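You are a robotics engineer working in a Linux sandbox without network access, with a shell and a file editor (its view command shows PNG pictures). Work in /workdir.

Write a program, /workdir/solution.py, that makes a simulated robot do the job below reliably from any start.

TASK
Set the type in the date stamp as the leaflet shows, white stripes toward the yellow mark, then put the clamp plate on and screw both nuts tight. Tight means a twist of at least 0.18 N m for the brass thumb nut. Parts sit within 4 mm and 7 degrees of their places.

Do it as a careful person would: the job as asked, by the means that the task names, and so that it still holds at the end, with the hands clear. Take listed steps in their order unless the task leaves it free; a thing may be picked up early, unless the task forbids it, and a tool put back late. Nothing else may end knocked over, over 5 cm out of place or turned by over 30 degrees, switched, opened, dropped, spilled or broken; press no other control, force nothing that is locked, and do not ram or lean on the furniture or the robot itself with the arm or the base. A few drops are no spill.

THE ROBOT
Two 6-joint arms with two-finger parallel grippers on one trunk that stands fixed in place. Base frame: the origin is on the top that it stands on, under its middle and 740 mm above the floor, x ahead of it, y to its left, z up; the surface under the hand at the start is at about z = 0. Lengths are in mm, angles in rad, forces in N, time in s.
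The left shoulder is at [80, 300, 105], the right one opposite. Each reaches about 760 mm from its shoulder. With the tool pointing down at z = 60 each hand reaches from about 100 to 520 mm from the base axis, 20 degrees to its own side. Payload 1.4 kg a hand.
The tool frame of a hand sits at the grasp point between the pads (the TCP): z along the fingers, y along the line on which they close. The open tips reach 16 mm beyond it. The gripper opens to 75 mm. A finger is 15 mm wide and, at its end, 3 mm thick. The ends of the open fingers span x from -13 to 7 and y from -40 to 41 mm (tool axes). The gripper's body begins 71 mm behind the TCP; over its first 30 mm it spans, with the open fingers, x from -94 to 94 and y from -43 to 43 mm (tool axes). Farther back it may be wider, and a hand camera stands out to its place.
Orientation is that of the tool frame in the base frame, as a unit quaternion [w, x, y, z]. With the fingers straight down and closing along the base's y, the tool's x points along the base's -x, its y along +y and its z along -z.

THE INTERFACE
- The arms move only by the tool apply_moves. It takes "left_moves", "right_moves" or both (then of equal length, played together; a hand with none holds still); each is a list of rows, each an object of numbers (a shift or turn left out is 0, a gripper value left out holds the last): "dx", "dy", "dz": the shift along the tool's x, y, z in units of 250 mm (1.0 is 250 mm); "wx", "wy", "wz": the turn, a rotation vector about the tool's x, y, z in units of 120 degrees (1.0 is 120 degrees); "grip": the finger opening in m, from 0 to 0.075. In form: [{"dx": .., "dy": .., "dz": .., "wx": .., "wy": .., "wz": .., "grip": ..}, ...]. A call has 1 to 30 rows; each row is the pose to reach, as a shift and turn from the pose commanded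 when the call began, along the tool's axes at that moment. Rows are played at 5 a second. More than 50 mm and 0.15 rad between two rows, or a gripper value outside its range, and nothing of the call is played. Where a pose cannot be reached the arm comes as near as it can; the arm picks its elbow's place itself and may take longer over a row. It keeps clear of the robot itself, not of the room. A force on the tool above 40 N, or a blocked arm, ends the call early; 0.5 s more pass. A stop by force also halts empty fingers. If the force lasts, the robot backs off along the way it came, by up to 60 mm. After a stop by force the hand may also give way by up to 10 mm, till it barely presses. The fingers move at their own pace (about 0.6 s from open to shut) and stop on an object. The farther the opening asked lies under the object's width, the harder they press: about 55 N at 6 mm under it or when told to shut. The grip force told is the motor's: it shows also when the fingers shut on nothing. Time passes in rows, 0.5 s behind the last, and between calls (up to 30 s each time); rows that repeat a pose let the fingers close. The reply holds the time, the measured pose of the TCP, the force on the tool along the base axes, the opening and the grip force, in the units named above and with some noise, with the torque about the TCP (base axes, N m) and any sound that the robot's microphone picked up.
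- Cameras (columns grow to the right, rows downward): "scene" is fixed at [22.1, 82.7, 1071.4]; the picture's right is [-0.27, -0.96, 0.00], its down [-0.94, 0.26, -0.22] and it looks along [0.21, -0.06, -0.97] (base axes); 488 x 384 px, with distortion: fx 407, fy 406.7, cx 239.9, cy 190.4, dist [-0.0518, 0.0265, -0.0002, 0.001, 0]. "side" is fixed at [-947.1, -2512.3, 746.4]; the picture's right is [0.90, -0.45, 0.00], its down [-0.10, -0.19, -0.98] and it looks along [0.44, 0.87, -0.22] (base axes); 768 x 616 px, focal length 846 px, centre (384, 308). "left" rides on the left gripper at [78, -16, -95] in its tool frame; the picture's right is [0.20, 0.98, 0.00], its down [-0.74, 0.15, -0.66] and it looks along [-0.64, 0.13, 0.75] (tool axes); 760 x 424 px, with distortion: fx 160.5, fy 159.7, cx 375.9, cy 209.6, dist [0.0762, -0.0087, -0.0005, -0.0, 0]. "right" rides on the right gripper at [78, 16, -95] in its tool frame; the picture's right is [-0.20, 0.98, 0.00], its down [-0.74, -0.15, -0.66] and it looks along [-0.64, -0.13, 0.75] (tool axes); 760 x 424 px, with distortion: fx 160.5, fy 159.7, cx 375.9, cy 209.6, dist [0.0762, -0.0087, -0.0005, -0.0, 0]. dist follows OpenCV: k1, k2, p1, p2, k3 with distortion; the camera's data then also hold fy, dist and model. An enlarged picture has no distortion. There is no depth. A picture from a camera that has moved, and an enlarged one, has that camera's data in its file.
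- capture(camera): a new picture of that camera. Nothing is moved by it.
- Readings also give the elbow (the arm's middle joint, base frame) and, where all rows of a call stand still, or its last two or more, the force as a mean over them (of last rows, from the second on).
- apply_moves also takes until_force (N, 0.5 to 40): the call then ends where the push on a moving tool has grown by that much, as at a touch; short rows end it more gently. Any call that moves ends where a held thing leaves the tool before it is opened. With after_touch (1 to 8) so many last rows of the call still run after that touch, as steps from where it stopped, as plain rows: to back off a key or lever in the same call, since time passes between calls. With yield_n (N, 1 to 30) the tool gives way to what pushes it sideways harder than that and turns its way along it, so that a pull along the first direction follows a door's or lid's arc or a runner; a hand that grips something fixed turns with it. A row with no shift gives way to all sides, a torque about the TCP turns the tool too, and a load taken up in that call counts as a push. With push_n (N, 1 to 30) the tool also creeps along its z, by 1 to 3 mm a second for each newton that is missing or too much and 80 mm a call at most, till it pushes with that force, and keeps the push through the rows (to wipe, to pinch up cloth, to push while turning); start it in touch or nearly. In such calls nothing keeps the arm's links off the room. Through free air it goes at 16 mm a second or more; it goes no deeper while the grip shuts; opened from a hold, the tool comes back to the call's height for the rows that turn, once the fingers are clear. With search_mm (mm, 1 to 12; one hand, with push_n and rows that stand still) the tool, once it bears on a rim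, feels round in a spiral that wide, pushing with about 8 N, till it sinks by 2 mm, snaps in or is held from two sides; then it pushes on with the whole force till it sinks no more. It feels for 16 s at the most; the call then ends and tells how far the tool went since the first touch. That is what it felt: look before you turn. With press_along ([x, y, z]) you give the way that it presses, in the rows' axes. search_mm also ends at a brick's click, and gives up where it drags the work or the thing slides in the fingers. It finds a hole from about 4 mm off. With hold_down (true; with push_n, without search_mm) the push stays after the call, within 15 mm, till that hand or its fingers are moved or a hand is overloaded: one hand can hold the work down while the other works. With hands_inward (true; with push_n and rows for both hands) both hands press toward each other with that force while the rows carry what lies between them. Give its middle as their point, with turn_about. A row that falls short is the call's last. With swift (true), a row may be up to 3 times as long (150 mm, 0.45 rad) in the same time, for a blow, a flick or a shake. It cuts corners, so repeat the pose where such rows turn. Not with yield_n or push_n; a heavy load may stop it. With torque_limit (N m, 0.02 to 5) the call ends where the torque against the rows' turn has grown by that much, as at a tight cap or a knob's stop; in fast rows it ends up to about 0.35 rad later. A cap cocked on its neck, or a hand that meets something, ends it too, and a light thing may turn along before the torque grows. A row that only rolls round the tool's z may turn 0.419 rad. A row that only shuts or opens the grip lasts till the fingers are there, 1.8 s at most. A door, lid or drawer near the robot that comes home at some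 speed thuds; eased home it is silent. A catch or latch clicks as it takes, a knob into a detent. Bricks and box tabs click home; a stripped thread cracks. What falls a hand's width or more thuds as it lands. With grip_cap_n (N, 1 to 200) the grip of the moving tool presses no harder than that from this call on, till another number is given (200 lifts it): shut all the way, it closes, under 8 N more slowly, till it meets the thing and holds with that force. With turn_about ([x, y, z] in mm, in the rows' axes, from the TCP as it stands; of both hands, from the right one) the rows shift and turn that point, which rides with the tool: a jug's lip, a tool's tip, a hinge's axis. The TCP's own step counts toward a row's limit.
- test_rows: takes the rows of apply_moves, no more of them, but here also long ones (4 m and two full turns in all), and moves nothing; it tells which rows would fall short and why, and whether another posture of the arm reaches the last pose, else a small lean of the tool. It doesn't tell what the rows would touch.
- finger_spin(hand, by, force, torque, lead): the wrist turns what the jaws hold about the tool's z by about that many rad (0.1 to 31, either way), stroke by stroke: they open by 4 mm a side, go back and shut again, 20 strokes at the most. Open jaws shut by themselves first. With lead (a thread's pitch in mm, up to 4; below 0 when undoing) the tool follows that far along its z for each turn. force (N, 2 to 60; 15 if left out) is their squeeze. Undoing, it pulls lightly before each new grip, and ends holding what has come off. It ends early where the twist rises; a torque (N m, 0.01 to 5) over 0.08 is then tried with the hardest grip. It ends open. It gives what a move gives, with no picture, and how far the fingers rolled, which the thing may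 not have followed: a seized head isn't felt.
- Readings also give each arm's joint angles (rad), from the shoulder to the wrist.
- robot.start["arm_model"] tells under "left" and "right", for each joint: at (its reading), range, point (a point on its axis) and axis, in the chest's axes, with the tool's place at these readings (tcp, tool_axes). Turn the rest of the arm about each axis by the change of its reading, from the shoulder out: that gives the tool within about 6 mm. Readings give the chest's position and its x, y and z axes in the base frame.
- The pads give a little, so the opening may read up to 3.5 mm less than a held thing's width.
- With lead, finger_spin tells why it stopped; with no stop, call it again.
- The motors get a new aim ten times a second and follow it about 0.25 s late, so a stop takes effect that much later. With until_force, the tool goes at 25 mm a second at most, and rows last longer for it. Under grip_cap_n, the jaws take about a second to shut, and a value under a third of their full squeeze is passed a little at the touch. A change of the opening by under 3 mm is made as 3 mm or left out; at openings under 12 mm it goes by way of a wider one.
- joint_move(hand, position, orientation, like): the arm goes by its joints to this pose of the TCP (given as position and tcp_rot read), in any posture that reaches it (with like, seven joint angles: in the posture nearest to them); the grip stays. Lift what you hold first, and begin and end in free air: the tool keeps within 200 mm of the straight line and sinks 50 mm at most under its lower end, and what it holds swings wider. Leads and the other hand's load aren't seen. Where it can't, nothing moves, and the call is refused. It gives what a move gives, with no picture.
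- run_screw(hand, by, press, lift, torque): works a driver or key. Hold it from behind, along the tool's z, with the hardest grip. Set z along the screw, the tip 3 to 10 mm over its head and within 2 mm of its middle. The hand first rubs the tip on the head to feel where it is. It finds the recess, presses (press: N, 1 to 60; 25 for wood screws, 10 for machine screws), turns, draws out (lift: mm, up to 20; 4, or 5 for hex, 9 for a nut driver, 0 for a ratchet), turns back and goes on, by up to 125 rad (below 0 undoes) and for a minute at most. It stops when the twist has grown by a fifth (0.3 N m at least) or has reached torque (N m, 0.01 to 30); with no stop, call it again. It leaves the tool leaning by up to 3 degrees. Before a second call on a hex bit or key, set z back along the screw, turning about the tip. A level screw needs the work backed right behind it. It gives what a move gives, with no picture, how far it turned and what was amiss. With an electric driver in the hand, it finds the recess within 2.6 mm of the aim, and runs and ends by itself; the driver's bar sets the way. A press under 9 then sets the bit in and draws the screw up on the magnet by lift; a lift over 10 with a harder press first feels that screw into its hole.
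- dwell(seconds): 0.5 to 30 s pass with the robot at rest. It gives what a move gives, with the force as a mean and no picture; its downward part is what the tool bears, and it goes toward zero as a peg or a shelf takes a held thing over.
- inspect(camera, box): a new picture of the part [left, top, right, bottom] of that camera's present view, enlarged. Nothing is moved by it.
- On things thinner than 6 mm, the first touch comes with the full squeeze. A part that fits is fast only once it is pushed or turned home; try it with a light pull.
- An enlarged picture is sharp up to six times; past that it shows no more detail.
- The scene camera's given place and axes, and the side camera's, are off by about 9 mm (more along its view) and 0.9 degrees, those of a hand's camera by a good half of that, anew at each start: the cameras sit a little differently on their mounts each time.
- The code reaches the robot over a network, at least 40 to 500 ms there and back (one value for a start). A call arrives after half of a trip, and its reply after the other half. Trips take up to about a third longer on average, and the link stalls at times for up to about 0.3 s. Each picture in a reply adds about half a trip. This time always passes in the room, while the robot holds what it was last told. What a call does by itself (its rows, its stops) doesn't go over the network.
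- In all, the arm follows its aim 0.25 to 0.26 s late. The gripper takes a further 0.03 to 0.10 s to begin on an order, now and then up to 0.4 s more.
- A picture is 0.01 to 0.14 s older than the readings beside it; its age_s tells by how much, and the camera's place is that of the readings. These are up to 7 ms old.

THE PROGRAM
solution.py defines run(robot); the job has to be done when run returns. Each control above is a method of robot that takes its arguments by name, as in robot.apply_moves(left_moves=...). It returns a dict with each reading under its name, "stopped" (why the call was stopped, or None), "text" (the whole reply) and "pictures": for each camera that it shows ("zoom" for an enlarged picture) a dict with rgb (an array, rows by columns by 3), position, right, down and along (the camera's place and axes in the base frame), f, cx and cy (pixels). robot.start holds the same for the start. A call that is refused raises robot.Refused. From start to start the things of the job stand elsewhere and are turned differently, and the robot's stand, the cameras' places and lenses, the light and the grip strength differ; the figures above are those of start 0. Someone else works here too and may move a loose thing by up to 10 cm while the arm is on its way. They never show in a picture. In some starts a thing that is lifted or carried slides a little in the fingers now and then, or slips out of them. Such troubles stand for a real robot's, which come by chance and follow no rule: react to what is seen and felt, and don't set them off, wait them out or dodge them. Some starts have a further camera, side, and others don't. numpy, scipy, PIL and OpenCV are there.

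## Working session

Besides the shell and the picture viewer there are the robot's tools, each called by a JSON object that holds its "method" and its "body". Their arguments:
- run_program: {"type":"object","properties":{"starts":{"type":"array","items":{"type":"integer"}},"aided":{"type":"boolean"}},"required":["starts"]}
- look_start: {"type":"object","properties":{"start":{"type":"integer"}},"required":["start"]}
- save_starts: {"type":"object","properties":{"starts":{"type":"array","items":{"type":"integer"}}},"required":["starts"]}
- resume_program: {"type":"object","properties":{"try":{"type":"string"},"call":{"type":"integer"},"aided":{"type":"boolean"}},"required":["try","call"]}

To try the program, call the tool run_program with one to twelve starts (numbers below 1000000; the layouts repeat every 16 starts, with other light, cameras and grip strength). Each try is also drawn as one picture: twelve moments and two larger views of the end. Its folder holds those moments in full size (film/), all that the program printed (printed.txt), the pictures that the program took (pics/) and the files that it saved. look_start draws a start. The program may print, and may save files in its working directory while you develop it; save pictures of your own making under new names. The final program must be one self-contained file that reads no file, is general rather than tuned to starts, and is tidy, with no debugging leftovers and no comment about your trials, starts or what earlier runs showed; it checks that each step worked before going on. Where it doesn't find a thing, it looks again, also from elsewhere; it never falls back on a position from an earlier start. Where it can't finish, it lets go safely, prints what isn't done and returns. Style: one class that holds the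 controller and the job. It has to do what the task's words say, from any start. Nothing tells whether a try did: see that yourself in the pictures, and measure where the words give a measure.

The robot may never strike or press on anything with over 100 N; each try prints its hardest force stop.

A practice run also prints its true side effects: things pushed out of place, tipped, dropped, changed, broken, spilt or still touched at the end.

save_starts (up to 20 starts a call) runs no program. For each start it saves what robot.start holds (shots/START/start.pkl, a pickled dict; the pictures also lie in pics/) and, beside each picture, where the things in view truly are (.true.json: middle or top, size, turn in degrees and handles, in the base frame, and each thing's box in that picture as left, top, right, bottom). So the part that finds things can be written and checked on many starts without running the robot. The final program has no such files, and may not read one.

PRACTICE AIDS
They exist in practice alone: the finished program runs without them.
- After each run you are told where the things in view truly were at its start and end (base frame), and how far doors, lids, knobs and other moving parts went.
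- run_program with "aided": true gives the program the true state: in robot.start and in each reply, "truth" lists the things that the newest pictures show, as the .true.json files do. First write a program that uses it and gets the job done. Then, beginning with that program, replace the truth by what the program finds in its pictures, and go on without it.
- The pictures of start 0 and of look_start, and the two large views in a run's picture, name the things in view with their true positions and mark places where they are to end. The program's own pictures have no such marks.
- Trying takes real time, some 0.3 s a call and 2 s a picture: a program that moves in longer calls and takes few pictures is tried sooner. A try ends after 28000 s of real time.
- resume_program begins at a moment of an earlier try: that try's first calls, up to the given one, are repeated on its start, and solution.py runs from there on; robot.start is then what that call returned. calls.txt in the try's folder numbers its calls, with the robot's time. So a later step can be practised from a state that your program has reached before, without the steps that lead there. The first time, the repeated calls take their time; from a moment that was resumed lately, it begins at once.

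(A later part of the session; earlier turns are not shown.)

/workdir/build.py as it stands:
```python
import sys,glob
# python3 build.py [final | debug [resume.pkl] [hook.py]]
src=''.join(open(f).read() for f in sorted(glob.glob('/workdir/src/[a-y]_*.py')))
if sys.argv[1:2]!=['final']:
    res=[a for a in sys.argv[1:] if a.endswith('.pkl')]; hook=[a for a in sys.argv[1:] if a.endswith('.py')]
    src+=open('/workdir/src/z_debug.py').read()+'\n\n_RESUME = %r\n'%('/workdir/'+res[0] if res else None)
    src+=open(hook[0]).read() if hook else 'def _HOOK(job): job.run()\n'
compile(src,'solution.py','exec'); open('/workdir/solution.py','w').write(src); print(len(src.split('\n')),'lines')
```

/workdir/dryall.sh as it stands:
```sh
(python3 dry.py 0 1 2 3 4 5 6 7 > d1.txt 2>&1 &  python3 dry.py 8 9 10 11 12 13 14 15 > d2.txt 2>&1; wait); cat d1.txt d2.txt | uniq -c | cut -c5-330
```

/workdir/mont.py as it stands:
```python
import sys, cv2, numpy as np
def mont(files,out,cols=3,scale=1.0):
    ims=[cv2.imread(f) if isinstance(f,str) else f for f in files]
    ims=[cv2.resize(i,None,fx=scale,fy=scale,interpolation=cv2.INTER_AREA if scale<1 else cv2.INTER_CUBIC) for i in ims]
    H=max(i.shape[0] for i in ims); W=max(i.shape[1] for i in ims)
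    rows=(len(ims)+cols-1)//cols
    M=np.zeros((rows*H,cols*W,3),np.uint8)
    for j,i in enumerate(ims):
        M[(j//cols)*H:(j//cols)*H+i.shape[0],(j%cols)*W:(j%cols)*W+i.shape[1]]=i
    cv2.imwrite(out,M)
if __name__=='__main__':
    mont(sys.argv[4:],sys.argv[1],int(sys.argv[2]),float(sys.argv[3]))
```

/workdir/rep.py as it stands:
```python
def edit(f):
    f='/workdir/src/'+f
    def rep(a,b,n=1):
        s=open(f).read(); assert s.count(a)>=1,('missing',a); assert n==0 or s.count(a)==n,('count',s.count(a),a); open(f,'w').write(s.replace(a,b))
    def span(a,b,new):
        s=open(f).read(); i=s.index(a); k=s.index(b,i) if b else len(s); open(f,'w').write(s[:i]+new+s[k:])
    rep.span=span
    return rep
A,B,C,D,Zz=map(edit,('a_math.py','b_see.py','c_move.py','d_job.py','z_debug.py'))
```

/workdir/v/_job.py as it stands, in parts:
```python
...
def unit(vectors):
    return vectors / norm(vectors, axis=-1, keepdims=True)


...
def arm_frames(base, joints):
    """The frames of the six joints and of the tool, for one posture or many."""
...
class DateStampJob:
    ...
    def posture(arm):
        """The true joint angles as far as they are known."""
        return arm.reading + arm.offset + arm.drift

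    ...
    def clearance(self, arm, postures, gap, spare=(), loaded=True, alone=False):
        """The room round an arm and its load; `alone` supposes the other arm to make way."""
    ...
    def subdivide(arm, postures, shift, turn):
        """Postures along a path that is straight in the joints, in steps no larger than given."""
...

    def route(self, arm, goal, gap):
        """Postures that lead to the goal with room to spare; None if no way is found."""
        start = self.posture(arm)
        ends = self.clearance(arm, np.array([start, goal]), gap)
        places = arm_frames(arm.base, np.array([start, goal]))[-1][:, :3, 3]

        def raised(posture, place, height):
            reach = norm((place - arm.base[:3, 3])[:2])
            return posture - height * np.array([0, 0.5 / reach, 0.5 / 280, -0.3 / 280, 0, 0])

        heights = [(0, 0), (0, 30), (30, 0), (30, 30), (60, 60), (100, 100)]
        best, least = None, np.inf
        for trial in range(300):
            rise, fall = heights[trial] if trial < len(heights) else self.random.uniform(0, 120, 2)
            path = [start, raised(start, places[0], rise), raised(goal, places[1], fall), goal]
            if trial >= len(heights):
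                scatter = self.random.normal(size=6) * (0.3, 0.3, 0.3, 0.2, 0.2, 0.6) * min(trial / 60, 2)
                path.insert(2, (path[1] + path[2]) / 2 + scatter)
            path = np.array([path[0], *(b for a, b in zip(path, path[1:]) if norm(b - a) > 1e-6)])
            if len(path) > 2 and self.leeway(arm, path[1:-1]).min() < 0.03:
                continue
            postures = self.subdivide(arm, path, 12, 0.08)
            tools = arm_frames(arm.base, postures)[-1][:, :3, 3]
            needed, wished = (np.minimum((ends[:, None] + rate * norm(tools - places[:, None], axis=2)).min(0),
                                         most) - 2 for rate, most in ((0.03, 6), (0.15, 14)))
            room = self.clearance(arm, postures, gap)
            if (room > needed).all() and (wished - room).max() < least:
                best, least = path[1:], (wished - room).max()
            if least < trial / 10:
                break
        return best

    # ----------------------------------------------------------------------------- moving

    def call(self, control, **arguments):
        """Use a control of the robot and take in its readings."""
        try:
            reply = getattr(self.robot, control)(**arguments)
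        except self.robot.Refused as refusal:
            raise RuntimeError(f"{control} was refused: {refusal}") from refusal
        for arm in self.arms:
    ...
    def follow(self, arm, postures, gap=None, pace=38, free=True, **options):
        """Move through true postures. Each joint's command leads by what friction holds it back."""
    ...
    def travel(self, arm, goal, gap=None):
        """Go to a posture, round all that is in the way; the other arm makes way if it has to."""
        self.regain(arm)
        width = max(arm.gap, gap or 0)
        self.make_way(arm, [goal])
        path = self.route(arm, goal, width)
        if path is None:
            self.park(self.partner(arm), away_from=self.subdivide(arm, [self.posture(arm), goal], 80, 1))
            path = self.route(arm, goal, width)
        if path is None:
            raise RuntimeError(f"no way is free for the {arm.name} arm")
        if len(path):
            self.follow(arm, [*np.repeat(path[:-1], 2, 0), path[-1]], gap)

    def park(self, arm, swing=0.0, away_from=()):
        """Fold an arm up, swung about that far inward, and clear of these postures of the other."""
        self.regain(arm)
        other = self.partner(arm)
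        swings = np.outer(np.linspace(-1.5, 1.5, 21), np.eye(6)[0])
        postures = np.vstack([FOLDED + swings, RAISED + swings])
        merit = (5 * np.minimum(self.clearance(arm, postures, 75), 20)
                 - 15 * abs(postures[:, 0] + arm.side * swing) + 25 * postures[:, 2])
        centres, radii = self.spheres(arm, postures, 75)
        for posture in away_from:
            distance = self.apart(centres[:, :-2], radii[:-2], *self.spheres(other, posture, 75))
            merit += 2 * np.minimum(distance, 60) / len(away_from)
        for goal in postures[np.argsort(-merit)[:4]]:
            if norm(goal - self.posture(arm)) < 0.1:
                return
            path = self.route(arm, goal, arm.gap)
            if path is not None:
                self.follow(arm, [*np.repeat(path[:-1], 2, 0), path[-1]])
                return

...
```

```bash
cd /workdir && python3 - <<'E'
from rep import *
C.span("    def route(self","    # ----------------------------------------------------------------------------- moving",'''    def route(self, arm, goal, gap):
        """Postures that lead to the goal with room to spare; None if no way is found."""
        ends = np.array([self.posture(arm), goal])
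        rooms = self.clearance(arm, ends, gap)
        places = arm_frames(arm.base, ends)[-1][:, :3, 3]
        lifts = np.array([(0, -0.5 / reach, -0.5 / 280, 0.3 / 280, 0, 0)
                          for reach in norm((places - arm.base[:3, 3])[:, :2], axis=1)])
        heights = [(0, 0), (0, 30), (30, 0), (30, 30), (60, 60), (100, 100)]
        best = Record(cost=np.inf)
        for trial in range(600):
            scatter = self.random.normal(size=(4, 6)) * (0.3, 0.3, 0.3, 0.2, 0.2, 0.6)
            if trial < 40 or trial % 4 == 0:
                plain = trial < len(heights)
                height = heights[trial] if plain else self.random.uniform(0, 120, 2)
                stops = np.linspace(*(ends + lifts * np.c_[height].T), 4)
                stops[1:3] += (scatter[0] + scatter[1:3] / 2) * (0 if plain else min(trial / 40, 2))
            else:
                stops = best.stops + scatter * self.random.uniform(size=(4, 1)) ** 3
            stops = np.clip(stops, np.minimum(arm.lowest + arm.offset + 0.03, ends.min(0)),
                            np.maximum(arm.highest + arm.offset - 0.03, ends.max(0)))
            postures = self.subdivide(arm, [ends[0], *stops, goal], 12, 0.08)
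            distances = norm(arm_frames(arm.base, postures)[-1][:, :3, 3] - places[:, None], axis=2)
            needed, wished = (np.minimum((rooms[:, None] + rate * distances).min(0), most) - 2
                              for rate, most in ((0.03, 6), (0.15, 14)))
            room = self.clearance(arm, postures, gap)
            lack = np.maximum(needed - room, 0).sum()
            cost = 100 + lack if lack else (wished - room).max()
            if cost < best.cost:
                best = Record(cost=cost, stops=stops)
            if best.cost < trial / 10:
                break
        return self.corners([ends[0], *best.stops, goal]) if best.cost < 100 else None

    @staticmethod
    def corners(path):
        """A path from its second posture on, with a halt at each bend so that the arm doesn't cut it."""
        path = [path[0], *(b for a, b in zip(path, path[1:]) if norm(b - a) > 1e-6)]
        bends = [b for a, b, c in zip(path, path[1:], path[2:]) if unit(b - a) @ unit(c - b) < 0.999]
        return [*np.repeat(np.reshape(bends, (-1, 6)), 2, 0), path[-1]]

''')
C("""        if len(path):
            self.follow(arm, [*np.repeat(path[:-1], 2, 0), path[-1]], gap)
""","""        self.follow(arm, path, gap)
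""")
C("self.follow(arm, [*np.repeat(path[:-1], 2, 0), path[-1]])","self.follow(arm, path)")
C("np.c_[height].T","np.reshape(height, (2, 1))")
E
python3 build.py && time bash dryall.sh
```

```text
1986 lines
  1 The type is set and both nuts are tight.
  1 0 sim 387 cpu 11 17 redday:r24 redday:r0 redmon:l0 redyea:r0 redyea:r0 redwor:l0 blueda:r0 bluemo:r0 blueye:l0 bluewo:r0 clampp:r0 nut1:r0 r27/0 r36/0 nut2:r0 r27/0 r35/0
  1 The type is set and both nuts are tight.
  1 1 sim 370 cpu 8 16 redday:r0 redmon:l0 redyea:r0 redwor:r12 blueda:l0 bluemo:r0 blueye:r0 bluewo:r0 bluewo:r0 clampp:l0 nut1:l0 l27/0 r36/0 nut2:r0 r27/0 r35/0
  1 The type is set and both nuts are tight.
  1 2 sim 354 cpu 6 16 redday:l0 redmon:l0 redyea:l0 redwor:l0 blueda:l42 blueda:l0 bluemo:l0 blueye:l11 bluewo:l0 clampp:l0 nut1:l0 l27/0 l35/0 nut2:l0 l27/0 l35/0
  1 The type is set and both nuts are tight.
  1 3 sim 453 cpu 25 21 redday:l0 redmon:r24 redmon:l0 redyea:l24 redyea:l0 redwor:r42 redwor:l0 blueda:l0 bluemo:r0 bluemo:l0 DRAG:l40 [-57.  57.  -0.] blueye:l42 blueye:l0 bluewo:l12 clampp:r20 nut1:r0 r27/0 l35/0 nut2:l0 l27/0 l36/0
  1 The type is set and both nuts are tight.
  1 4 sim 349 cpu 7 16 redday:l0 redmon:l12 redyea:l0 redwor:l24 redwor:l0 blueda:l0 bluemo:l11 blueye:l0 bluewo:l11 clampp:l0 nut1:l0 l27/0 l36/0 nut2:l0 l27/0 l35/0
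  1 The type is set and both nuts are tight.
  1 5 sim 419 cpu 16 18 redday:r0 redmon:l0 redyea:r11 redwor:l0 redwor:l0 blueda:l11 bluemo:r0 blueye:r24 blueye:r0 bluewo:r0 clampp:r0 nut1:l0 l27/0 l36/0 nut2:r24 nut2:r0 r27/0 r36/0
  1 The type is set and both nuts are tight.
  1 6 sim 369 cpu 11 16 redday:l0 redmon:l0 redyea:l34 redyea:l0 redwor:l0 blueda:l0 bluemo:l0 blueye:l0 bluewo:l11 clampp:l0 nut1:l0 l27/0 l35/0 nut2:l0 l27/0 l35/0
  1 The type is set and both nuts are tight.
  1 7 sim 454 cpu 21 21 redday:r0 redmon:l12 redyea:r0 redyea:r11 redwor:r42 redwor:r0 blueda:l11 bluemo:r12 bluemo:r11 blueye:l42 blueye:r11 bluewo:r0 clampp:r0 DRAG:l54 [-74.  31.  -0.] nut1:l42 nut1:l0 l27/0 l35/0 nut2:r24 r18/24 r18/24
  1 The type is set and both nuts are tight.
  1 8 sim 410 cpu 15 19 redday:r11 redday:l0 redmon:l0 redyea:l0 redyea:l0 redwor:l0 blueda:l11 bluemo:l0 blueye:l24 blueye:l0 bluewo:l0 bluewo:l0 clampp:l0 nut1:l0 l27/0 l36/0 nut2:l11 l9/11 l9/11
  1 The type is set and both nuts are tight.
  1 9 sim 387 cpu 14 18 redday:l12 redmon:l24 redmon:l0 redyea:r0 redyea:l0 redwor:l0 blueda:l0 bluemo:l0 blueye:l42 blueye:l0 bluewo:l0 clampp:l0 nut1:l0 l27/0 l35/0 nut2:l11 l7/12 r15/24
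  1 The type is set and both nuts are tight.
  1 10 sim 349 cpu 10 16 redday:l0 redmon:l0 redyea:l0 redwor:l11 blueda:l24 blueda:l0 bluemo:l0 blueye:l11 bluewo:l0 clampp:l0 nut1:l0 l27/0 l35/0 nut2:l0 l27/0 l36/0
  1 The type is set and both nuts are tight.
  1 11 sim 406 cpu 11 18 redday:r42 redday:l0 redmon:l0 redyea:r11 redyea:l0 redwor:l0 blueda:l0 bluemo:l0 blueye:l11 bluewo:r12 bluewo:l0 clampp:l0 nut1:l0 l27/0 l35/0 nut2:l0 l27/0 l35/0
  1 The type is set and both nuts are tight.
  1 12 sim 355 cpu 9 15 redday:r0 redmon:r0 redyea:r0 redwor:r0 blueda:l0 bluemo:l0 blueye:l0 bluewo:r0 clampp:l0 nut1:l0 l13/0 l13/0 nut2:r0 r27/0 r36/0
  1 The type is set and both nuts are tight.
  1 13 sim 379 cpu 9 16 redday:l0 redmon:l24 redmon:l0 redyea:l0 redwor:l0 blueda:l0 bluemo:l0 blueye:l0 bluewo:l0 clampp:l0 nut1:l0 l27/0 l35/0 nut2:l0 l27/0 l35/0
  1 The type is set and both nuts are tight.
  1 14 sim 392 cpu 17 17 redday:l11 redmon:l0 redyea:l0 redwor:l12 blueda:l42 blueda:l0 bluemo:r11 bluemo:l0 blueye:l0 bluewo:l0 clampp:l0 nut1:l24 l27/24 l35/0 nut2:l0 l27/0 l35/0
  1 The type is set and both nuts are tight.
  1 15 sim 366 cpu 10 16 redday:l0 redmon:l0 redyea:l0 redwor:l0 blueda:l0 bluemo:l0 blueye:l42 blueye:l0 bluewo:l11 clampp:l0 nut1:l0 l27/0 l36/0 nut2:l0 l27/0 l35/0
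real	1m45.842s
user	3m22.580s
sys	0m4.239s
```

{"method": "run_program", "body": {"starts": [64,66,68,69,70,72,73,76]}}

```text
start 64: the program ran to its end; ended at 818 s after 619 calls; force stops 0; side effects: none; picture: runs/032_start64/film.png
truly, at the start (base frame, mm): type holder middle [228.0, -118.0, 24.0], turned 6.0 degrees; red word block middle [346.0, 195.0, 17.0], turned -168.0 degrees; red day block middle [154.0, -296.0, 17.0], turned -116.0 degrees; red month block middle [467.0, 222.0, 17.0], turned -11.0 degrees; red year block middle [442.0, -394.0, 17.0], turned 132.0 degrees; blue word block middle [388.0, -358.0, 17.0], turned 81.0 degrees; blue day block middle [137.0, -32.0, 17.0], turned 34.0 degrees; blue month block middle [208.0, -363.0, 17.0], turned -119.0 degrees; blue year block middle [339.0, 28.0, 17.0], turned -135.0 degrees; clamp plate middle [427.0, -133.0, 4.0], turned -85.0 degrees; brass thumb nut middle [239.0, -22.0, 7.0], turned 37.0 degrees; brass thumb nut middle [299.0, -377.0, 7.0], turned 62.0 degrees; date stamp leaflet middle [603.0, -245.0, 133.0], turned -89.0 degrees
truly, at the end (base frame, mm): type holder middle [229.0, -119.0, 24.0], turned 6.0 degrees; red word block middle [269.0, -100.0, 37.0], turned 6.0 degrees; red day block middle [236.0, -104.0, 37.0], turned 6.0 degrees; red month block middle [213.0, -106.0, 37.0], turned 6.0 degrees; red year block middle [181.0, -109.0, 37.0], turned 5.0 degrees; blue word block middle [271.0, -130.0, 37.0], turned 6.0 degrees; blue day block middle [238.0, -133.0, 37.0], turned 6.0 degrees; blue month block middle [215.0, -136.0, 37.0], turned 6.0 degrees; blue year block middle [183.0, -138.0, 37.0], turned 6.0 degrees; clamp plate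 middle [230.0, -119.0, 34.0], turned -174.0 degrees; brass thumb nut middle [332.0, -109.0, 45.0], turned 8.0 degrees; brass thumb nut middle [125.0, -129.0, 45.0], turned 147.0 degrees; date stamp leaflet middle [603.0, -245.0, 133.0], turned -89.0 degrees
Trouble: the red day block isn't where it was.
Trouble: the left arm stopped short (None).
Trouble: the left arm stopped short (None).
Trouble: the left arm stopped short (None).
Trouble: the left arm stopped short (None).
Trouble: the left arm stopped short (None).
Trouble: the left arm stopped short (None).
Trouble: the left arm stopped short (None).
The type is set and both nuts are tight.
sim 818 s, wall 1376 s, 619 calls

start 66: the program ran to its end; ended at 835 s after 541 calls; force stops 0; side effects: none; picture: runs/032_start66/film.png
truly, at the start (base frame, mm): type holder middle [317.0, 164.0, 24.0], turned -137.0 degrees; red word block middle [428.0, 401.0, 17.0], turned -67.0 degrees; red day block middle [276.0, -31.0, 17.0], turned 98.0 degrees; red month block middle [245.0, 226.0, 17.0], turned 117.0 degrees; red year block middle [78.0, -110.0, 17.0], turned 161.0 degrees; blue word block middle [157.0, 34.0, 17.0], turned -109.0 degrees; blue day block middle [675.0, 311.0, 17.0], turned -40.0 degrees; blue month block middle [242.0, -106.0, 17.0], turned -16.0 degrees; blue year block middle [549.0, 342.0, 17.0], turned -140.0 degrees; clamp plate middle [405.0, 80.0, 4.0], turned 65.0 degrees; brass thumb nut middle [482.0, 258.0, 7.0], turned 69.0 degrees; brass thumb nut middle [86.0, -37.0, 7.0], turned 28.0 degrees; date stamp leaflet middle [528.0, -63.0, 133.0], turned -133.0 degrees
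truly, at the end (base frame, mm): type holder middle [317.0, 164.0, 24.0], turned -137.0 degrees; red word block middle [297.0, 125.0, 37.0], turned -137.0 degrees; red day block middle [321.0, 147.0, 37.0], turned -137.0 degrees; red month block middle [338.0, 163.0, 37.0], turned -137.0 degrees; red year block middle [361.0, 185.0, 37.0], turned -137.0 degrees; blue word block middle [277.0, 148.0, 37.0], turned -138.0 degrees; blue day block middle [301.0, 170.0, 37.0], turned -137.0 degrees; blue month block middle [319.0, 186.0, 37.0], turned -137.0 degrees; blue year block middle [342.0, 207.0, 37.0], turned -137.0 degrees; clamp plate middle [317.0, 164.0, 34.0], turned 43.0 degrees; brass thumb nut middle [393.0, 235.0, 45.0], turned -113.0 degrees; brass thumb nut middle [241.0, 93.0, 45.0], turned 59.0 degrees; date stamp leaflet middle [528.0, -63.0, 133.0], turned -133.0 degrees
Trouble: the blue year block wasn't gripped as planned.
The type is set and both nuts are tight.
sim 834 s, wall 1270 s, 541 calls

start 68: the program ran to its end; ended at 892 s after 574 calls; force stops 0; side effects: none; picture: runs/032_start68/film.png
truly, at the start (base frame, mm): type holder middle [300.0, 200.0, 24.0], turned -141.0 degrees; red word block middle [495.0, 552.0, 17.0], turned 70.0 degrees; red day block middle [80.0, 54.0, 17.0], turned -46.0 degrees; red month block middle [543.0, 298.0, 17.0], turned -178.0 degrees; red year block middle [213.0, -67.0, 17.0], turned 87.0 degrees; blue word block middle [263.0, -110.0, 17.0], turned 85.0 degrees; blue day block middle [484.0, 333.0, 17.0], turned -57.0 degrees; blue month block middle [69.0, -141.0, 17.0], turned 86.0 degrees; blue year block middle [474.0, 488.0, 17.0], turned 127.0 degrees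; clamp plate middle [412.0, 177.0, 4.0], turned -139.0 degrees; brass thumb nut middle [420.0, 434.0, 7.0], turned 153.0 degrees; brass thumb nut middle [239.0, 300.0, 7.0], turned 22.0 degrees; date stamp leaflet middle [546.0, 69.0, 133.0], turned -134.0 degrees
truly, at the end (base frame, mm): type holder middle [301.0, 200.0, 24.0], turned -141.0 degrees; red word block middle [278.0, 164.0, 37.0], turned -141.0 degrees; red day block middle [304.0, 184.0, 37.0], turned -141.0 degrees; red month block middle [322.0, 199.0, 37.0], turned -141.0 degrees; red year block middle [347.0, 219.0, 37.0], turned -141.0 degrees; blue word block middle [259.0, 186.0, 37.0], turned -141.0 degrees; blue day block middle [284.0, 206.0, 37.0], turned -141.0 degrees; blue month block middle [302.0, 221.0, 37.0], turned -141.0 degrees; blue year block middle [327.0, 241.0, 37.0], turned -141.0 degrees; clamp plate middle [300.0, 201.0, 34.0], turned 39.0 degrees; brass thumb nut middle [381.0, 266.0, 45.0], turned -21.0 degrees; brass thumb nut middle [148.0, 70.0, 7.0], turned 168.0 degrees; date stamp leaflet middle [546.0, 69.0, 133.0], turned -134.0 degrees
Trouble: the red word block wasn't gripped as planned.
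Trouble: the clamp plate isn't where it was.
Trouble: the nut 1 isn't in the fingers as it should be.
Trouble: the nut 1 isn't in the fingers as it should be.
Trouble: the nut 1 isn't in the fingers as it should be.
Trouble: the nut 1 isn't in the fingers as it should be.
Trouble: nut 1 didn't take the thread.
Trouble: nut 1 didn't take the thread.
Trouble: the nut 2 isn't where it was.
Trouble: the nut 2 isn't in the fingers as it should be.
Trouble: the nut 2 isn't in the fingers as it should be.
Trouble: the nut 2 isn't in the fingers as it should be.
Trouble: the nut 2 isn't in the fingers as it should be.
Trouble: the nut 2 isn't in the fingers as it should be.
Trouble: the nut 2 isn't in the fingers as it should be.
Trouble: the nut 2 isn't in the fingers as it should be.
Trouble: the nut 2 isn't in the fingers as it should be.
Giving up: the nut 2 isn't in its place.
Not done: nut 2.
sim 892 s, wall 1318 s, 574 calls

start 69: the program ran to its end; ended at 1150 s after 659 calls; force stops 0; side effects: none; picture: runs/032_start69/film.png
truly, at the start (base frame, mm): type holder middle [145.0, 49.0, 24.0], turned 69.0 degrees; red word block middle [302.0, 163.0, 17.0], turned -30.0 degrees; red day block middle [393.0, -324.0, 17.0], turned 100.0 degrees; red month block middle [425.0, 335.0, 17.0], turned 104.0 degrees; red year block middle [491.0, -83.0, 17.0], turned -75.0 degrees; blue word block middle [486.0, -335.0, 17.0], turned 98.0 degrees; blue day block middle [542.0, 203.0, 17.0], turned -84.0 degrees; blue month block middle [226.0, -338.0, 17.0], turned 18.0 degrees; blue year block middle [467.0, 41.0, 17.0], turned -121.0 degrees; clamp plate middle [387.0, -96.0, 4.0], turned -84.0 degrees; brass thumb nut middle [259.0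, -53.0, 7.0], turned 19.0 degrees; brass thumb nut middle [148.0, -290.0, 7.0], turned -140.0 degrees; date stamp leaflet middle [629.0, -50.0, 133.0], turned -90.0 degrees
truly, at the end (base frame, mm): type holder middle [146.0, 49.0, 24.0], turned 69.0 degrees; red word block middle [146.0, 94.0, 37.0], turned 69.0 degrees; red day block middle [134.0, 63.0, 37.0], turned 69.0 degrees; red month block middle [126.0, 41.0, 37.0], turned 70.0 degrees; red year block middle [115.0, 11.0, 37.0], turned 70.0 degrees; blue word block middle [174.0, 82.0, 37.0], turned 69.0 degrees; blue day block middle [162.0, 52.0, 37.0], turned 69.0 degrees; blue month block middle [154.0, 30.0, 37.0], turned 69.0 degrees; blue year block middle [142.0, 0.0, 37.0], turned 69.0 degrees; clamp plate middle [145.0, 48.0, 34.0], turned -110.0 degrees; brass thumb nut middle [109.0, -48.0, 45.0], turned -19.0 degrees; brass thumb nut middle [182.0, 147.0, 45.0], turned -156.0 degrees; date stamp leaflet middle [629.0, -50.0, 133.0], turned -90.0 degrees
Trouble: the nut 1 isn't where it was.
The type is set and both nuts are tight.
sim 1150 s, wall 1652 s, 659 calls

start 70: the program ran to its end; ended at 972 s after 735 calls; force stops 0; side effects: none; picture: runs/032_start70/film.png
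truly, at the start (base frame, mm): type holder middle [248.0, 78.0, 24.0], turned -135.0 degrees; red word block middle [310.0, 304.0, 17.0], turned 148.0 degrees; red day block middle [123.0, -77.0, 17.0], turned -58.0 degrees; red month block middle [505.0, 307.0, 17.0], turned -94.0 degrees; red year block middle [279.0, -194.0, 17.0], turned -2.0 degrees; blue word block middle [128.0, 206.0, 17.0], turned 62.0 degrees; blue day block middle [217.0, 162.0, 17.0], turned -175.0 degrees; blue month block middle [294.0, -53.0, 17.0], turned 17.0 degrees; blue year block middle [533.0, 264.0, 17.0], turned -99.0 degrees; clamp plate middle [390.0, 77.0, 4.0], turned -146.0 degrees; brass thumb nut middle [424.0, 445.0, 7.0], turned 110.0 degrees; brass thumb nut middle [101.0, -114.0, 7.0], turned 137.0 degrees; date stamp leaflet middle [499.0, -59.0, 133.0], turned -135.0 degrees
truly, at the end (base frame, mm): type holder middle [248.0, 78.0, 24.0], turned -135.0 degrees; red word block middle [229.0, 38.0, 37.0], turned -135.0 degrees; red day block middle [252.0, 61.0, 37.0], turned -135.0 degrees; red month block middle [269.0, 78.0, 37.0], turned -135.0 degrees; red year block middle [292.0, 101.0, 37.0], turned -135.0 degrees; blue word block middle [208.0, 60.0, 37.0], turned -135.0 degrees; blue day block middle [231.0, 83.0, 37.0], turned -135.0 degrees; blue month block middle [248.0, 99.0, 37.0], turned -135.0 degrees; blue year block middle [271.0, 122.0, 37.0], turned -135.0 degrees; clamp plate middle [247.0, 78.0, 34.0], turned 45.0 degrees; brass thumb nut middle [321.0, 152.0, 45.0], turned 44.0 degrees; brass thumb nut middle [175.0, 4.0, 45.0], turned -136.0 degrees; date stamp leaflet middle [499.0, -59.0, 133.0], turned -135.0 degrees
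Trouble: the red day block isn't where it was.
Trouble: the red word block isn't where it was.
Trouble: the left arm stopped short (None).
Trouble: the left arm stopped short (None).
Trouble: the right arm stopped short (None).
Trouble: the left arm stopped short (None).
Trouble: the blue word block doesn't go into its slot.
Trouble: the nut 1 isn't in the fingers as it should be.
Trouble: nut 1 didn't take the thread.
Trouble: the holder isn't where it was.
Trouble: nut 2 isn't seen on its stud.
Trouble: nut 2 isn't seen on its stud.
Trouble: nut 2 isn't seen on its stud.
Trouble: nut 2 isn't seen on its stud.
Trouble: nut 2 isn't seen on its stud.
Trouble: nut 2 isn't seen on its stud.
The type is set and both nuts are tight.
sim 972 s, wall 1534 s, 735 calls

start 72: the program ran to its end; ended at 730 s after 588 calls; force stops 0; side effects: stamp nut0 is still touched; picture: runs/032_start72/film.png
truly, at the start (base frame, mm): type holder middle [252.0, 220.0, 24.0], turned -178.0 degrees; red word block middle [345.0, 345.0, 17.0], turned -37.0 degrees; red day block middle [269.0, -150.0, 17.0], turned -23.0 degrees; red month block middle [339.0, 415.0, 17.0], turned 143.0 degrees; red year block middle [413.0, 317.0, 17.0], turned -19.0 degrees; blue word block middle [145.0, 26.0, 17.0], turned -90.0 degrees; blue day block middle [536.0, 379.0, 17.0], turned -167.0 degrees; blue month block middle [194.0, -31.0, 17.0], turned 152.0 degrees; blue year block middle [588.0, 426.0, 17.0], turned -28.0 degrees; clamp plate middle [441.0, 57.0, 4.0], turned 46.0 degrees; brass thumb nut middle [527.0, 290.0, 7.0], turned -5.0 degrees; brass thumb nut middle [293.0, 16.0, 7.0], turned -46.0 degrees; date stamp leaflet middle [551.0, -56.0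, 133.0], turned -135.0 degrees
truly, at the end (base frame, mm): type holder middle [253.0, 220.0, 24.0], turned -178.0 degrees; red word block middle [212.0, 203.0, 37.0], turned -178.0 degrees; red day block middle [245.0, 205.0, 37.0], turned -178.0 degrees; red month block middle [268.0, 205.0, 37.0], turned -178.0 degrees; red year block middle [300.0, 206.0, 37.0], turned -178.0 degrees; blue word block middle [210.0, 234.0, 37.0], turned -178.0 degrees; blue day block middle [243.0, 234.0, 37.0], turned -178.0 degrees; blue month block middle [266.0, 235.0, 37.0], turned -178.0 degrees; blue year block middle [298.0, 236.0, 37.0], turned -178.0 degrees; clamp plate middle [253.0, 221.0, 34.0], turned 2.0 degrees; brass thumb nut middle [228.0, 127.0, 48.0], turned 36.0 degrees; brass thumb nut middle [357.0, 224.0, 45.0], turned -177.0 degrees; date stamp leaflet middle [551.0, -56.0, 133.0], turned -135.0 degrees
Trouble: the left arm stopped short (stopped in row 6 (left hand): the held thing left the tool; the commanded pose is now the measured one).
Trouble: the nut 2 isn't in the fingers as it should be.
Trouble: the stud isn't where it should be.
Trouble: the nut 2 isn't in the fingers as it should be.
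Trouble: the stud isn't where it should be.
Trouble: the stud isn't where it should be.
Trouble: the stud isn't where it should be.
Trouble: the stud isn't where it should be.
Trouble: the stud isn't where it should be.
Giving up: the nut 2 isn't in its place.
The left arm isn't folded away: the nut 2 isn't in the fingers as it should be.
Not done: nut 2.
sim 730 s, wall 1118 s, 588 calls

start 73: the program ran to its end; ended at 788 s after 530 calls; force stops 0; side effects: none; picture: runs/032_start73/film.png
truly, at the start (base frame, mm): type holder middle [239.0, 195.0, 24.0], turned 171.0 degrees; red word block middle [407.0, 290.0, 17.0], turned 118.0 degrees; red day block middle [516.0, 106.0, 17.0], turned -95.0 degrees; red month block middle [579.0, 315.0, 17.0], turned 27.0 degrees; red year block middle [307.0, -41.0, 17.0], turned -63.0 degrees; blue word block middle [145.0, -122.0, 17.0], turned -23.0 degrees; blue day block middle [445.0, 327.0, 17.0], turned 71.0 degrees; blue month block middle [272.0, -83.0, 17.0], turned 94.0 degrees; blue year block middle [660.0, 355.0, 17.0], turned -71.0 degrees; clamp plate middle [412.0, 111.0, 4.0], turned -127.0 degrees; brass thumb nut middle [522.0, 226.0, 7.0], turned 13.0 degrees; brass thumb nut middle [152.0, 52.0, 7.0], turned 21.0 degrees; date stamp leaflet middle [551.0, -56.0, 133.0], turned -135.0 degrees
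truly, at the end (base frame, mm): type holder middle [239.0, 194.0, 24.0], turned 171.0 degrees; red word block middle [196.0, 186.0, 37.0], turned 171.0 degrees; red day block middle [228.0, 181.0, 37.0], turned 171.0 degrees; red month block middle [252.0, 177.0, 37.0], turned 171.0 degrees; red year block middle [283.0, 172.0, 37.0], turned 172.0 degrees; blue word block middle [200.0, 215.0, 37.0], turned 171.0 degrees; blue day block middle [233.0, 210.0, 37.0], turned 171.0 degrees; blue month block middle [256.0, 206.0, 37.0], turned 171.0 degrees; blue year block middle [288.0, 201.0, 37.0], turned 171.0 degrees; clamp plate middle [240.0, 194.0, 34.0], turned -8.0 degrees; brass thumb nut middle [152.0, -20.0, 7.0], turned -62.0 degrees; brass thumb nut middle [342.0, 178.0, 45.0], turned 134.0 degrees; date stamp leaflet middle [551.0, -56.0, 133.0], turned -135.0 degrees
Trouble: the holder isn't where it was.
Trouble: nut 1 isn't seen on its stud.
Trouble: nut 1 isn't seen on its stud.
Trouble: nut 1 isn't seen on its stud.
Trouble: nut 1 isn't seen on its stud.
Trouble: nut 1 isn't seen on its stud.
Trouble: nut 1 isn't seen on its stud.
Trouble: the stud isn't where it should be.
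Trouble: the stud isn't where it should be.
Trouble: the stud isn't where it should be.
Trouble: the stud isn't where it should be.
Trouble: the stud isn't where it should be.
Trouble: the stud isn't where it should be.
Trouble: the stud isn't where it should be.
Trouble: the stud isn't where it should be.
Trouble: the stud isn't where it should be.
Giving up: the nut 2 isn't in its place.
Not done: nut 2.
sim 788 s, wall 1174 s, 530 calls

start 76: the program ran to its end; ended at 765 s after 531 calls; force stops 0; side effects: none; picture: runs/032_start76/film.png
truly, at the start (base frame, mm): type holder middle [116.0, -144.0, 24.0], turned 172.0 degrees; red word block middle [150.0, -6.0, 17.0], turned 123.0 degrees; red day block middle [168.0, -221.0, 17.0], turned 119.0 degrees; red month block middle [135.0, 120.0, 17.0], turned 163.0 degrees; red year block middle [235.0, -321.0, 17.0], turned -62.0 degrees; blue word block middle [345.0, -209.0, 17.0], turned -148.0 degrees; blue day block middle [316.0, 261.0, 17.0], turned -150.0 degrees; blue month block middle [203.0, 108.0, 17.0], turned 71.0 degrees; blue year block middle [228.0, 457.0, 17.0], turned -54.0 degrees; clamp plate middle [281.0, 87.0, 4.0], turned 82.0 degrees; brass thumb nut middle [390.0, 326.0, 7.0], turned -111.0 degrees; brass thumb nut middle [284.0, -128.0, 7.0], turned 15.0 degrees; date stamp leaflet middle [529.0, 50.0, 133.0], turned -90.0 degrees
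truly, at the end (base frame, mm): type holder middle [116.0, -145.0, 24.0], turned 172.0 degrees; red word block middle [74.0, -154.0, 37.0], turned 172.0 degrees; red day block middle [106.0, -159.0, 37.0], turned 172.0 degrees; red month block middle [129.0, -163.0, 37.0], turned 172.0 degrees; red year block middle [161.0, -167.0, 37.0], turned 172.0 degrees; blue word block middle [77.0, -124.0, 37.0], turned 172.0 degrees; blue day block middle [110.0, -129.0, 37.0], turned 171.0 degrees; blue month block middle [133.0, -132.0, 37.0], turned 171.0 degrees; blue year block middle [164.0, -137.0, 37.0], turned 172.0 degrees; clamp plate middle [116.0, -146.0, 34.0], turned -8.0 degrees; brass thumb nut middle [13.0, -130.0, 50.0], turned 155.0 degrees; brass thumb nut middle [219.0, -160.0, 45.0], turned -150.0 degrees; date stamp leaflet middle [529.0, 50.0, 133.0], turned -90.0 degrees
Trouble: the right arm stopped short (None).
Trouble: the right arm stopped short (None).
Trouble: the right arm stopped short (None).
Trouble: the right arm stopped short (None).
Trouble: the right arm stopped short (None).
Trouble: the right arm stopped short (None).
Trouble: the right arm stopped short (None).
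Trouble: the right arm stopped short (None).
Trouble: the right arm stopped short (None).
Giving up: the nut 2 isn't in its place.
Not done: nut 2.
sim 765 s, wall 1180 s, 531 calls
```

```bash
cd /workdir && cat tr.sh tb.sh pv.py; grep -n "INSTALL\|PRINT" runs/032_start68/trace.txt | cut -c1-150 | tail -24; awk '/INSTALL nut 1/{f=1} f' runs/032_start68/trace.txt | grep -v "follow\|settle" | cut -c1-170 | head -90
```

```text
#!/bin/bash
# tr.sh run [from [to]] : compact trace
awk -v a=${2:-0} -v b=${3:-99999} '$1+0>=a && $1+0<=b' runs/$1/trace.txt | grep -v "^  File\|^    \S\|^ *[~^]\| END " | sed -E -e 's/follow (.)[a-z]* /\1 /' -e 's/mrad.*gap/gap/' -e 's/ +/ /g' -e 's/ block//' | cut -c1-${W:-170}
#!/bin/bash
# tb.sh run [before] [after] : context of troubles
grep -B${2:-6} -A${3:-0} "PRINT Trouble" runs/$1/trace.txt | sed -E -e 's/follow (.)[a-z]* /\1 /' -e 's/mrad.*gap/gap/' -e 's/ +/ /g' -e 's/ block//' -e 's/the commanded pose is now the measured one//' | cut -c1-${W:-150}
# python3 pv.py run p1 p2 ... : montage of pictures (trace numbering) with fitted outlines -> v/m.png
import sys,glob,pickle,cv2,numpy as np
from mont import mont
run=sys.argv[1]; run=run if run.startswith('runs') else 'runs/'+run
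fs=sorted(glob.glob(run+'/pics/*_zoom.png'),key=lambda f:int(f.split('/')[-1].split('_')[0]))
log,fits=pickle.load(open(run+'/log.pkl','rb'))
n=sum(e[0]=='inspect' for e in log); fs=fs[len(fs)-n:] if len(fs)>n else fs
ims=[]; plain='-n' in sys.argv; sc=[float(a[2:]) for a in sys.argv if a.startswith('-s')]
for p in [int(a) for a in sys.argv[2:] if a[0]!='-']:
    im=cv2.imread(fs[p-1])
    for k,name,px,ok in ([] if plain else fits or []):
        if k==p:
            for q in px: cv2.circle(im,(int(q[0]*16),int(q[1]*16)),16,(0,255,0) if ok else (255,0,255),-1,cv2.LINE_AA,4)
    cv2.putText(im,'p%d'%p,(5,20),0,0.7,(255,255,255),2); ims.append(im)
print(n,len(fs))
mont(ims,'v/m.png',min(len(ims),2 if len(ims)<=4 else 3),sc[0] if sc else 1 if len(ims)<=2 else 0.8 if len(ims)<=4 else 0.6)
461: 228 p103  291.5 INSTALL blue month block call 228 offsets [array([-0.1, -0. , -0.2,  0.2,  1.4,  0.6]), array([ 1.1,  1.3, -1.2, -0.5, -1.2, -1.6
511: 256 p111  332.1 INSTALL blue year block call 256 offsets [array([-0.1,  0. , -0.2,  0.3,  1.4,  0.6]), array([ 1.2,  1.3, -1.2, -0.5, -1.2, -1.5]
559: 278 p119  362.6 INSTALL blue word block call 278 offsets [array([-0.1,  0. , -0.2,  0.3,  1.3,  0.6]), array([ 1.2,  1.2, -1.2, -0.4, -1.2, -1.5]
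626: 306 p129  405.8 INSTALL clamp plate call 306 offsets [array([-0. ,  0. , -0.2,  0.3,  1.4,  0.7]), array([ 1.2,  1.2, -1.2, -0.4, -1.2, -1.5])]
632: 308 p130  412.1 PRINT Trouble: the clamp plate isn't where it was.
693: 346 p144  466.9 INSTALL nut 1 call 346 offsets [array([-0. , -0. , -0.2,  0.2,  1.3,  0.7]), array([ 1.2,  1.3, -1.2, -0.4, -1.2, -1.5])]
724: 359 p149  484.5 PRINT Trouble: the nut 1 isn't in the fingers as it should be.
734: 362 p151  487.1 PRINT Trouble: the nut 1 isn't in the fingers as it should be.
744: 365 p153  489.6 PRINT Trouble: the nut 1 isn't in the fingers as it should be.
754: 368 p155  492.1 PRINT Trouble: the nut 1 isn't in the fingers as it should be.
777: 381 p159  513.4 PRINT Trouble: nut 1 didn't take the thread.
801: 396 p163  539.9 PRINT Trouble: nut 1 didn't take the thread.
940: 504 p182  806.5 INSTALL nut 2 call 504 offsets [array([-0. ,  0. , -0.2,  0.3,  1.3,  0.7]), array([ 1.2,  1.3, -1.2, -0.4, -1.2, -1.5])]
947: 506 p183  810.6 PRINT Trouble: the nut 2 isn't where it was.
1004: 543 p208  848.5 PRINT Trouble: the nut 2 isn't in the fingers as it should be.
1015: 547 p210  852.9 PRINT Trouble: the nut 2 isn't in the fingers as it should be.
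1025: 550 p212  855.6 PRINT Trouble: the nut 2 isn't in the fingers as it should be.
1035: 553 p214  858.1 PRINT Trouble: the nut 2 isn't in the fingers as it should be.
1045: 556 p216  860.6 PRINT Trouble: the nut 2 isn't in the fingers as it should be.
1055: 559 p218  863.2 PRINT Trouble: the nut 2 isn't in the fingers as it should be.
1065: 562 p220  865.6 PRINT Trouble: the nut 2 isn't in the fingers as it should be.
1075: 565 p222  868.3 PRINT Trouble: the nut 2 isn't in the fingers as it should be.
1076: 565 p222  868.3 PRINT Giving up: the nut 2 isn't in its place.
1100: 574 p223  891.9 PRINT Not done: nut 2.
 346 p144  466.9 INSTALL nut 1 call 346 offsets [array([-0. , -0. , -0.2,  0.2,  1.3,  0.7]), array([ 1.2,  1.3, -1.2, -0.4, -1.2, -1.5])]
 346 p144  466.9  plan nut 1 ('left', array([   0. ,    0. ,   19. , -155.9,   90. ,    0. ]), 26)
 346 p144  466.9  > pick nut 1
 348 p145  471.2     fit nut 1 left sup 0.73 share 1.00 surp 0.2 [ 0.7  0.1  0.2  0.1  0.  -0. ]
 348 p145  471.2     fit nut 1 left sup 0.43 share 1.00 surp 1.1 [ 3.   0.3  2.4 -2.7  0.   0. ]
 348 p145  471.2    identify brass [421. 439.  12.] None None None
 348 p145  471.2     fit nut 1 left sup 0.71 share 1.00 surp 1.2 [-1.4  2.3  0.3  0.1  0.   0.3]
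 348 p145  471.2    look left nut 1 True [420.5 438.   -0.1   0.    0.   -0. ] facing 0
 350 p146  473.2     fit nut 1 left sup 0.71 share 1.00 surp 0.1 [ 0.1 -0.5  0.2  0.  -0.1 -0. ]
 350 p146  473.2     fit nut 1 left sup 0.44 share 1.00 surp 1.3 [ 2.9  0.3  2.5 -2.3  0.1  0. ]
 350 p146  473.2    identify brass [422. 437.  12.] None None None
 350 p146  473.2     fit nut 1 left sup 0.71 share 1.00 surp 0.2 [-0.1  0.3  0.2  0.  -0.1  0. ]
 350 p146  473.2    look left nut 1 True [420.4 438.   -0.1   0.    0.   -0. ] facing 0
 353 p146  477.8     grip left 0 24.8
 356 p147  480.6     fit nut 1 left sup 0.72 share 0.68 surp 0.1 [-0.2  0.2 -0.4  0.3  0.1  0. ]
 356 p147  480.6    hold [  -0.7    1.2   19.8 -155.8   90.1    0. ]
 356 p147  480.6  plan nut 1 {'seated': np.True_, 'place': array([ 104.5,    0. ,   38. ,   -0. ,   -0. , -105. ])}
 356 p147  480.6  > start_nut left
 358 p148  484.5     fit clamp plate left sup 0.93 share 0.53 surp 2.5 [ 2.2 -1.4 -0.5 -0.1  0.  -0.2]
 358 p148  484.5    holder left True [ 301.9  203.2    0.2   -0.1    0.1 -140.7]
 359 p149  484.5     fit nut 1 left sup 0.38 share 0.68 surp 0.0 [-0.1  0.  -0.1  0.1  0.1  0. ]
 359 p149  484.5     fit nut 1 left sup 0.38 share 0.68 surp 0.0 [-0.1  0.  -0.1  0.1  0.2  0. ]
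 359 p149  484.5 PRINT Trouble: the nut 1 isn't in the fingers as it should be.
 359 p149  484.5  > recover left
 359 p149  484.5  > recover right
 359 p149  484.5  plan nut 1 {'seated': np.True_, 'place': array([ 104.5,    0. ,   38. ,   -0. ,   -0. , -120. ])}
 359 p149  484.5  > start_nut left
 361 p150  487.1     fit clamp plate left sup 0.91 share 0.52 surp 0.2 [ 0.1  0.3  0.1  0.1  0.  -0.1]
 361 p150  487.1    holder left True [ 301.9  203.2    0.2   -0.1    0.1 -140.7]
 362 p151  487.1     fit nut 1 left sup 0.49 share 0.68 surp 0.0 [-0.1  0.2 -0.2  0.2  0.2  0. ]
 362 p151  487.1     fit nut 1 left sup 0.49 share 0.68 surp 0.0 [-0.2  0.2 -0.3  0.2  0.2  0. ]
 362 p151  487.1 PRINT Trouble: the nut 1 isn't in the fingers as it should be.
 362 p151  487.1  > recover left
 362 p151  487.1  > recover right
 362 p151  487.1  plan nut 1 {'seated': np.True_, 'place': array([ 104.5,    0. ,   38. ,   -0. ,   -0. , -135. ])}
 362 p151  487.1  > start_nut left
 364 p152  489.6     fit clamp plate left sup 0.87 share 0.51 surp 0.8 [-0.3 -0.8 -0.4 -0.1 -0.1  0.3]
 364 p152  489.6    holder left True [ 301.8  203.2    0.2   -0.1    0.1 -140.7]
 365 p153  489.6     fit nut 1 left sup 0.36 share 0.66 surp 0.0 [-0.3  0.3 -0.5  0.3  0.3  0. ]
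 365 p153  489.6     fit nut 1 left sup 0.39 share 0.65 surp 0.0 [-0.2  0.2 -0.4  0.1  0.2  0. ]
 365 p153  489.6 PRINT Trouble: the nut 1 isn't in the fingers as it should be.
 365 p153  489.6  > recover left
 365 p153  489.6  > recover right
 365 p153  489.6  plan nut 1 {'seated': np.True_, 'place': array([104.5,   0. ,  38. ,  -0. ,  -0. , -90. ])}
 365 p153  489.6  > start_nut left
 367 p154  492.1     fit clamp plate left sup 0.83 share 0.55 surp 0.4 [-0.4 -0.1  0.2  0.1 -0.   0.1]
 367 p154  492.1    holder left True [ 301.9  203.3    0.2   -0.1    0.1 -140.7]
 368 p155  492.1     fit nut 1 left sup 0.46 share 0.68 surp 0.0 [ 0.   0.  -0.1 -0.   0.   0. ]
 368 p155  492.1     fit nut 1 left sup 0.46 share 0.68 surp 0.0 [ 0.   0.  -0.1 -0.  -0.   0. ]
 368 p155  492.1 PRINT Trouble: the nut 1 isn't in the fingers as it should be.
 368 p155  492.1  > recover left
 368 p155  492.1  > recover right
 368 p155  492.1  plan nut 1 {'seated': np.True_, 'place': array([-104.5,    0. ,   38. ,    0. ,    0. ,   75. ])}
 368 p155  492.1  > start_nut left
 370 p156  495.7     fit clamp plate left sup 0.99 share 0.60 surp 2.3 [-0.7 -1.8 -0.8 -0.3  0.3 -0.2]
 370 p156  495.7    holder left True [ 301.5  203.6    0.2   -0.2    0.2 -140.7]
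 371 p157  495.7     fit nut 1 left sup 0.69 share 0.63 surp 1.2 [-3.   4.2 -5.5  4.3  2.4  0. ]
 371 p157  495.7    hold [  1.2  -1.1  25.5 153.5 -88.8   6.5]
 372 p158  495.7     fit stud left sup 0.97 share 0.61 surp 1.8 [ 0.9  0.7  0.   0.   0.  -0.2]
 372 p158  495.7    look left stud True [-104.5    0.     0.     0.     0.     0. ] facing 0
 374 p159  499.2     fit stud left sup 0.88 share 0.33 surp 0.4 [-0.3  0.8  0.7  0.1  0.1 -0.1]
 374 p159  499.2    look left stud True [-104.5    0.     0.     0.     0.     0. ] facing 0
 378 p159  505.2    miss nut 1 [ 1.19 -0.38  4.74 -0.16 -0.26 -0.04]
 380 p159  512.2    TURN False 27 twist 0.07 [0.1, 0.04, 0.07] z 25.3
 381 p159  513.4 PRINT Trouble: nut 1 didn't take the thread.
 381 p159  513.4  > recover left
 382 p159  514.8  > recover right
 382 p159  514.8  plan nut 1 {'seated': np.True_, 'place': array([-104.5,    0. ,   38. ,    0. ,    0. ,  120. ])}
 382 p159  514.8  > start_nut left
 385 p160  521.9     fit clamp plate left sup 0.99 share 0.57 surp 1.6 [-0.8 -0.6 -0.4 -0.2  0.1  0.3]
 385 p160  521.9    holder left True [ 301.5  203.4    0.2   -0.2    0.2 -140.6]
 386 p161  521.9     fit nut 1 left sup 0.74 share 0.64 surp 0.8 [ 0.3 -0.7  1.  -0.5 -0.3 -0. ]
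 386 p161  521.9    hold [  1.   -0.6  24.5 153.8 -88.9   5.8]
 387 p162  521.9     fit stud left sup 0.90 share 0.41 surp 1.1 [ 0.6  0.2  0.1  0.   0.1 -0.1]
 387 p162  521.9    look left stud True [-104.5    0.     0.     0.     0.     0. ] facing 0
 389 p163  525.4     fit stud left sup 1.00 share 0.28 surp 0.2 [ 0.1  0.7  0.4  0.1  0.1 -0. ]
 389 p163  525.4    look left stud True [-104.5    0.     0.     0.     0.     0. ] facing 0
 393 p163  531.7    miss nut 1 [ 0.32 -0.94  5.73  0.08 -0.14 -0.21]
 395 p163  538.8    TURN False 27 twist 0.1 [0.1, 0.06, 0.1] z 24.3
 396 p163  539.9 PRINT Trouble: nut 1 didn't take the thread.
 396 p163  539.9  > recover left
 397 p163  541.2  > recover right
 397 p163  541.2  plan nut 1 {'seated': np.True_, 'place': array([-104.5,    0. ,   38. ,    0. ,    0. ,  105. ])}
 397 p163  541.2  > start_nut left
 400 p164  548.4     fit clamp plate left sup 0.99 share 0.58 surp 0.3 [-0.5 -0.4 -0.2 -0.1  0.1  0. ]
 400 p164  548.4    holder left True [ 301.4  203.2    0.2   -0.2    0.2 -140.6]
 401 p165  548.4     fit nut 1 left sup 0.72 share 0.64 surp 0.4 [ 0.3 -0.5  0.7 -0.5 -0.3  0. ]
 401 p165  548.4    hold [  0.8  -0.4  23.7 154.1 -89.1   5.1]
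 402 p166  548.4     fit stud left sup 0.97 share 0.62 surp 0.7 [ 0.4  0.3  0.1  0.   0.  -0.1]
 402 p166  548.4    look left stud True [-104.5   -0.     0.     0.     0.     0. ] facing 0
```

```bash
cd /workdir && python3 pv.py 032_start68 145 147 149 157 161 208 -n -s0.62
```

```text
223 223
```

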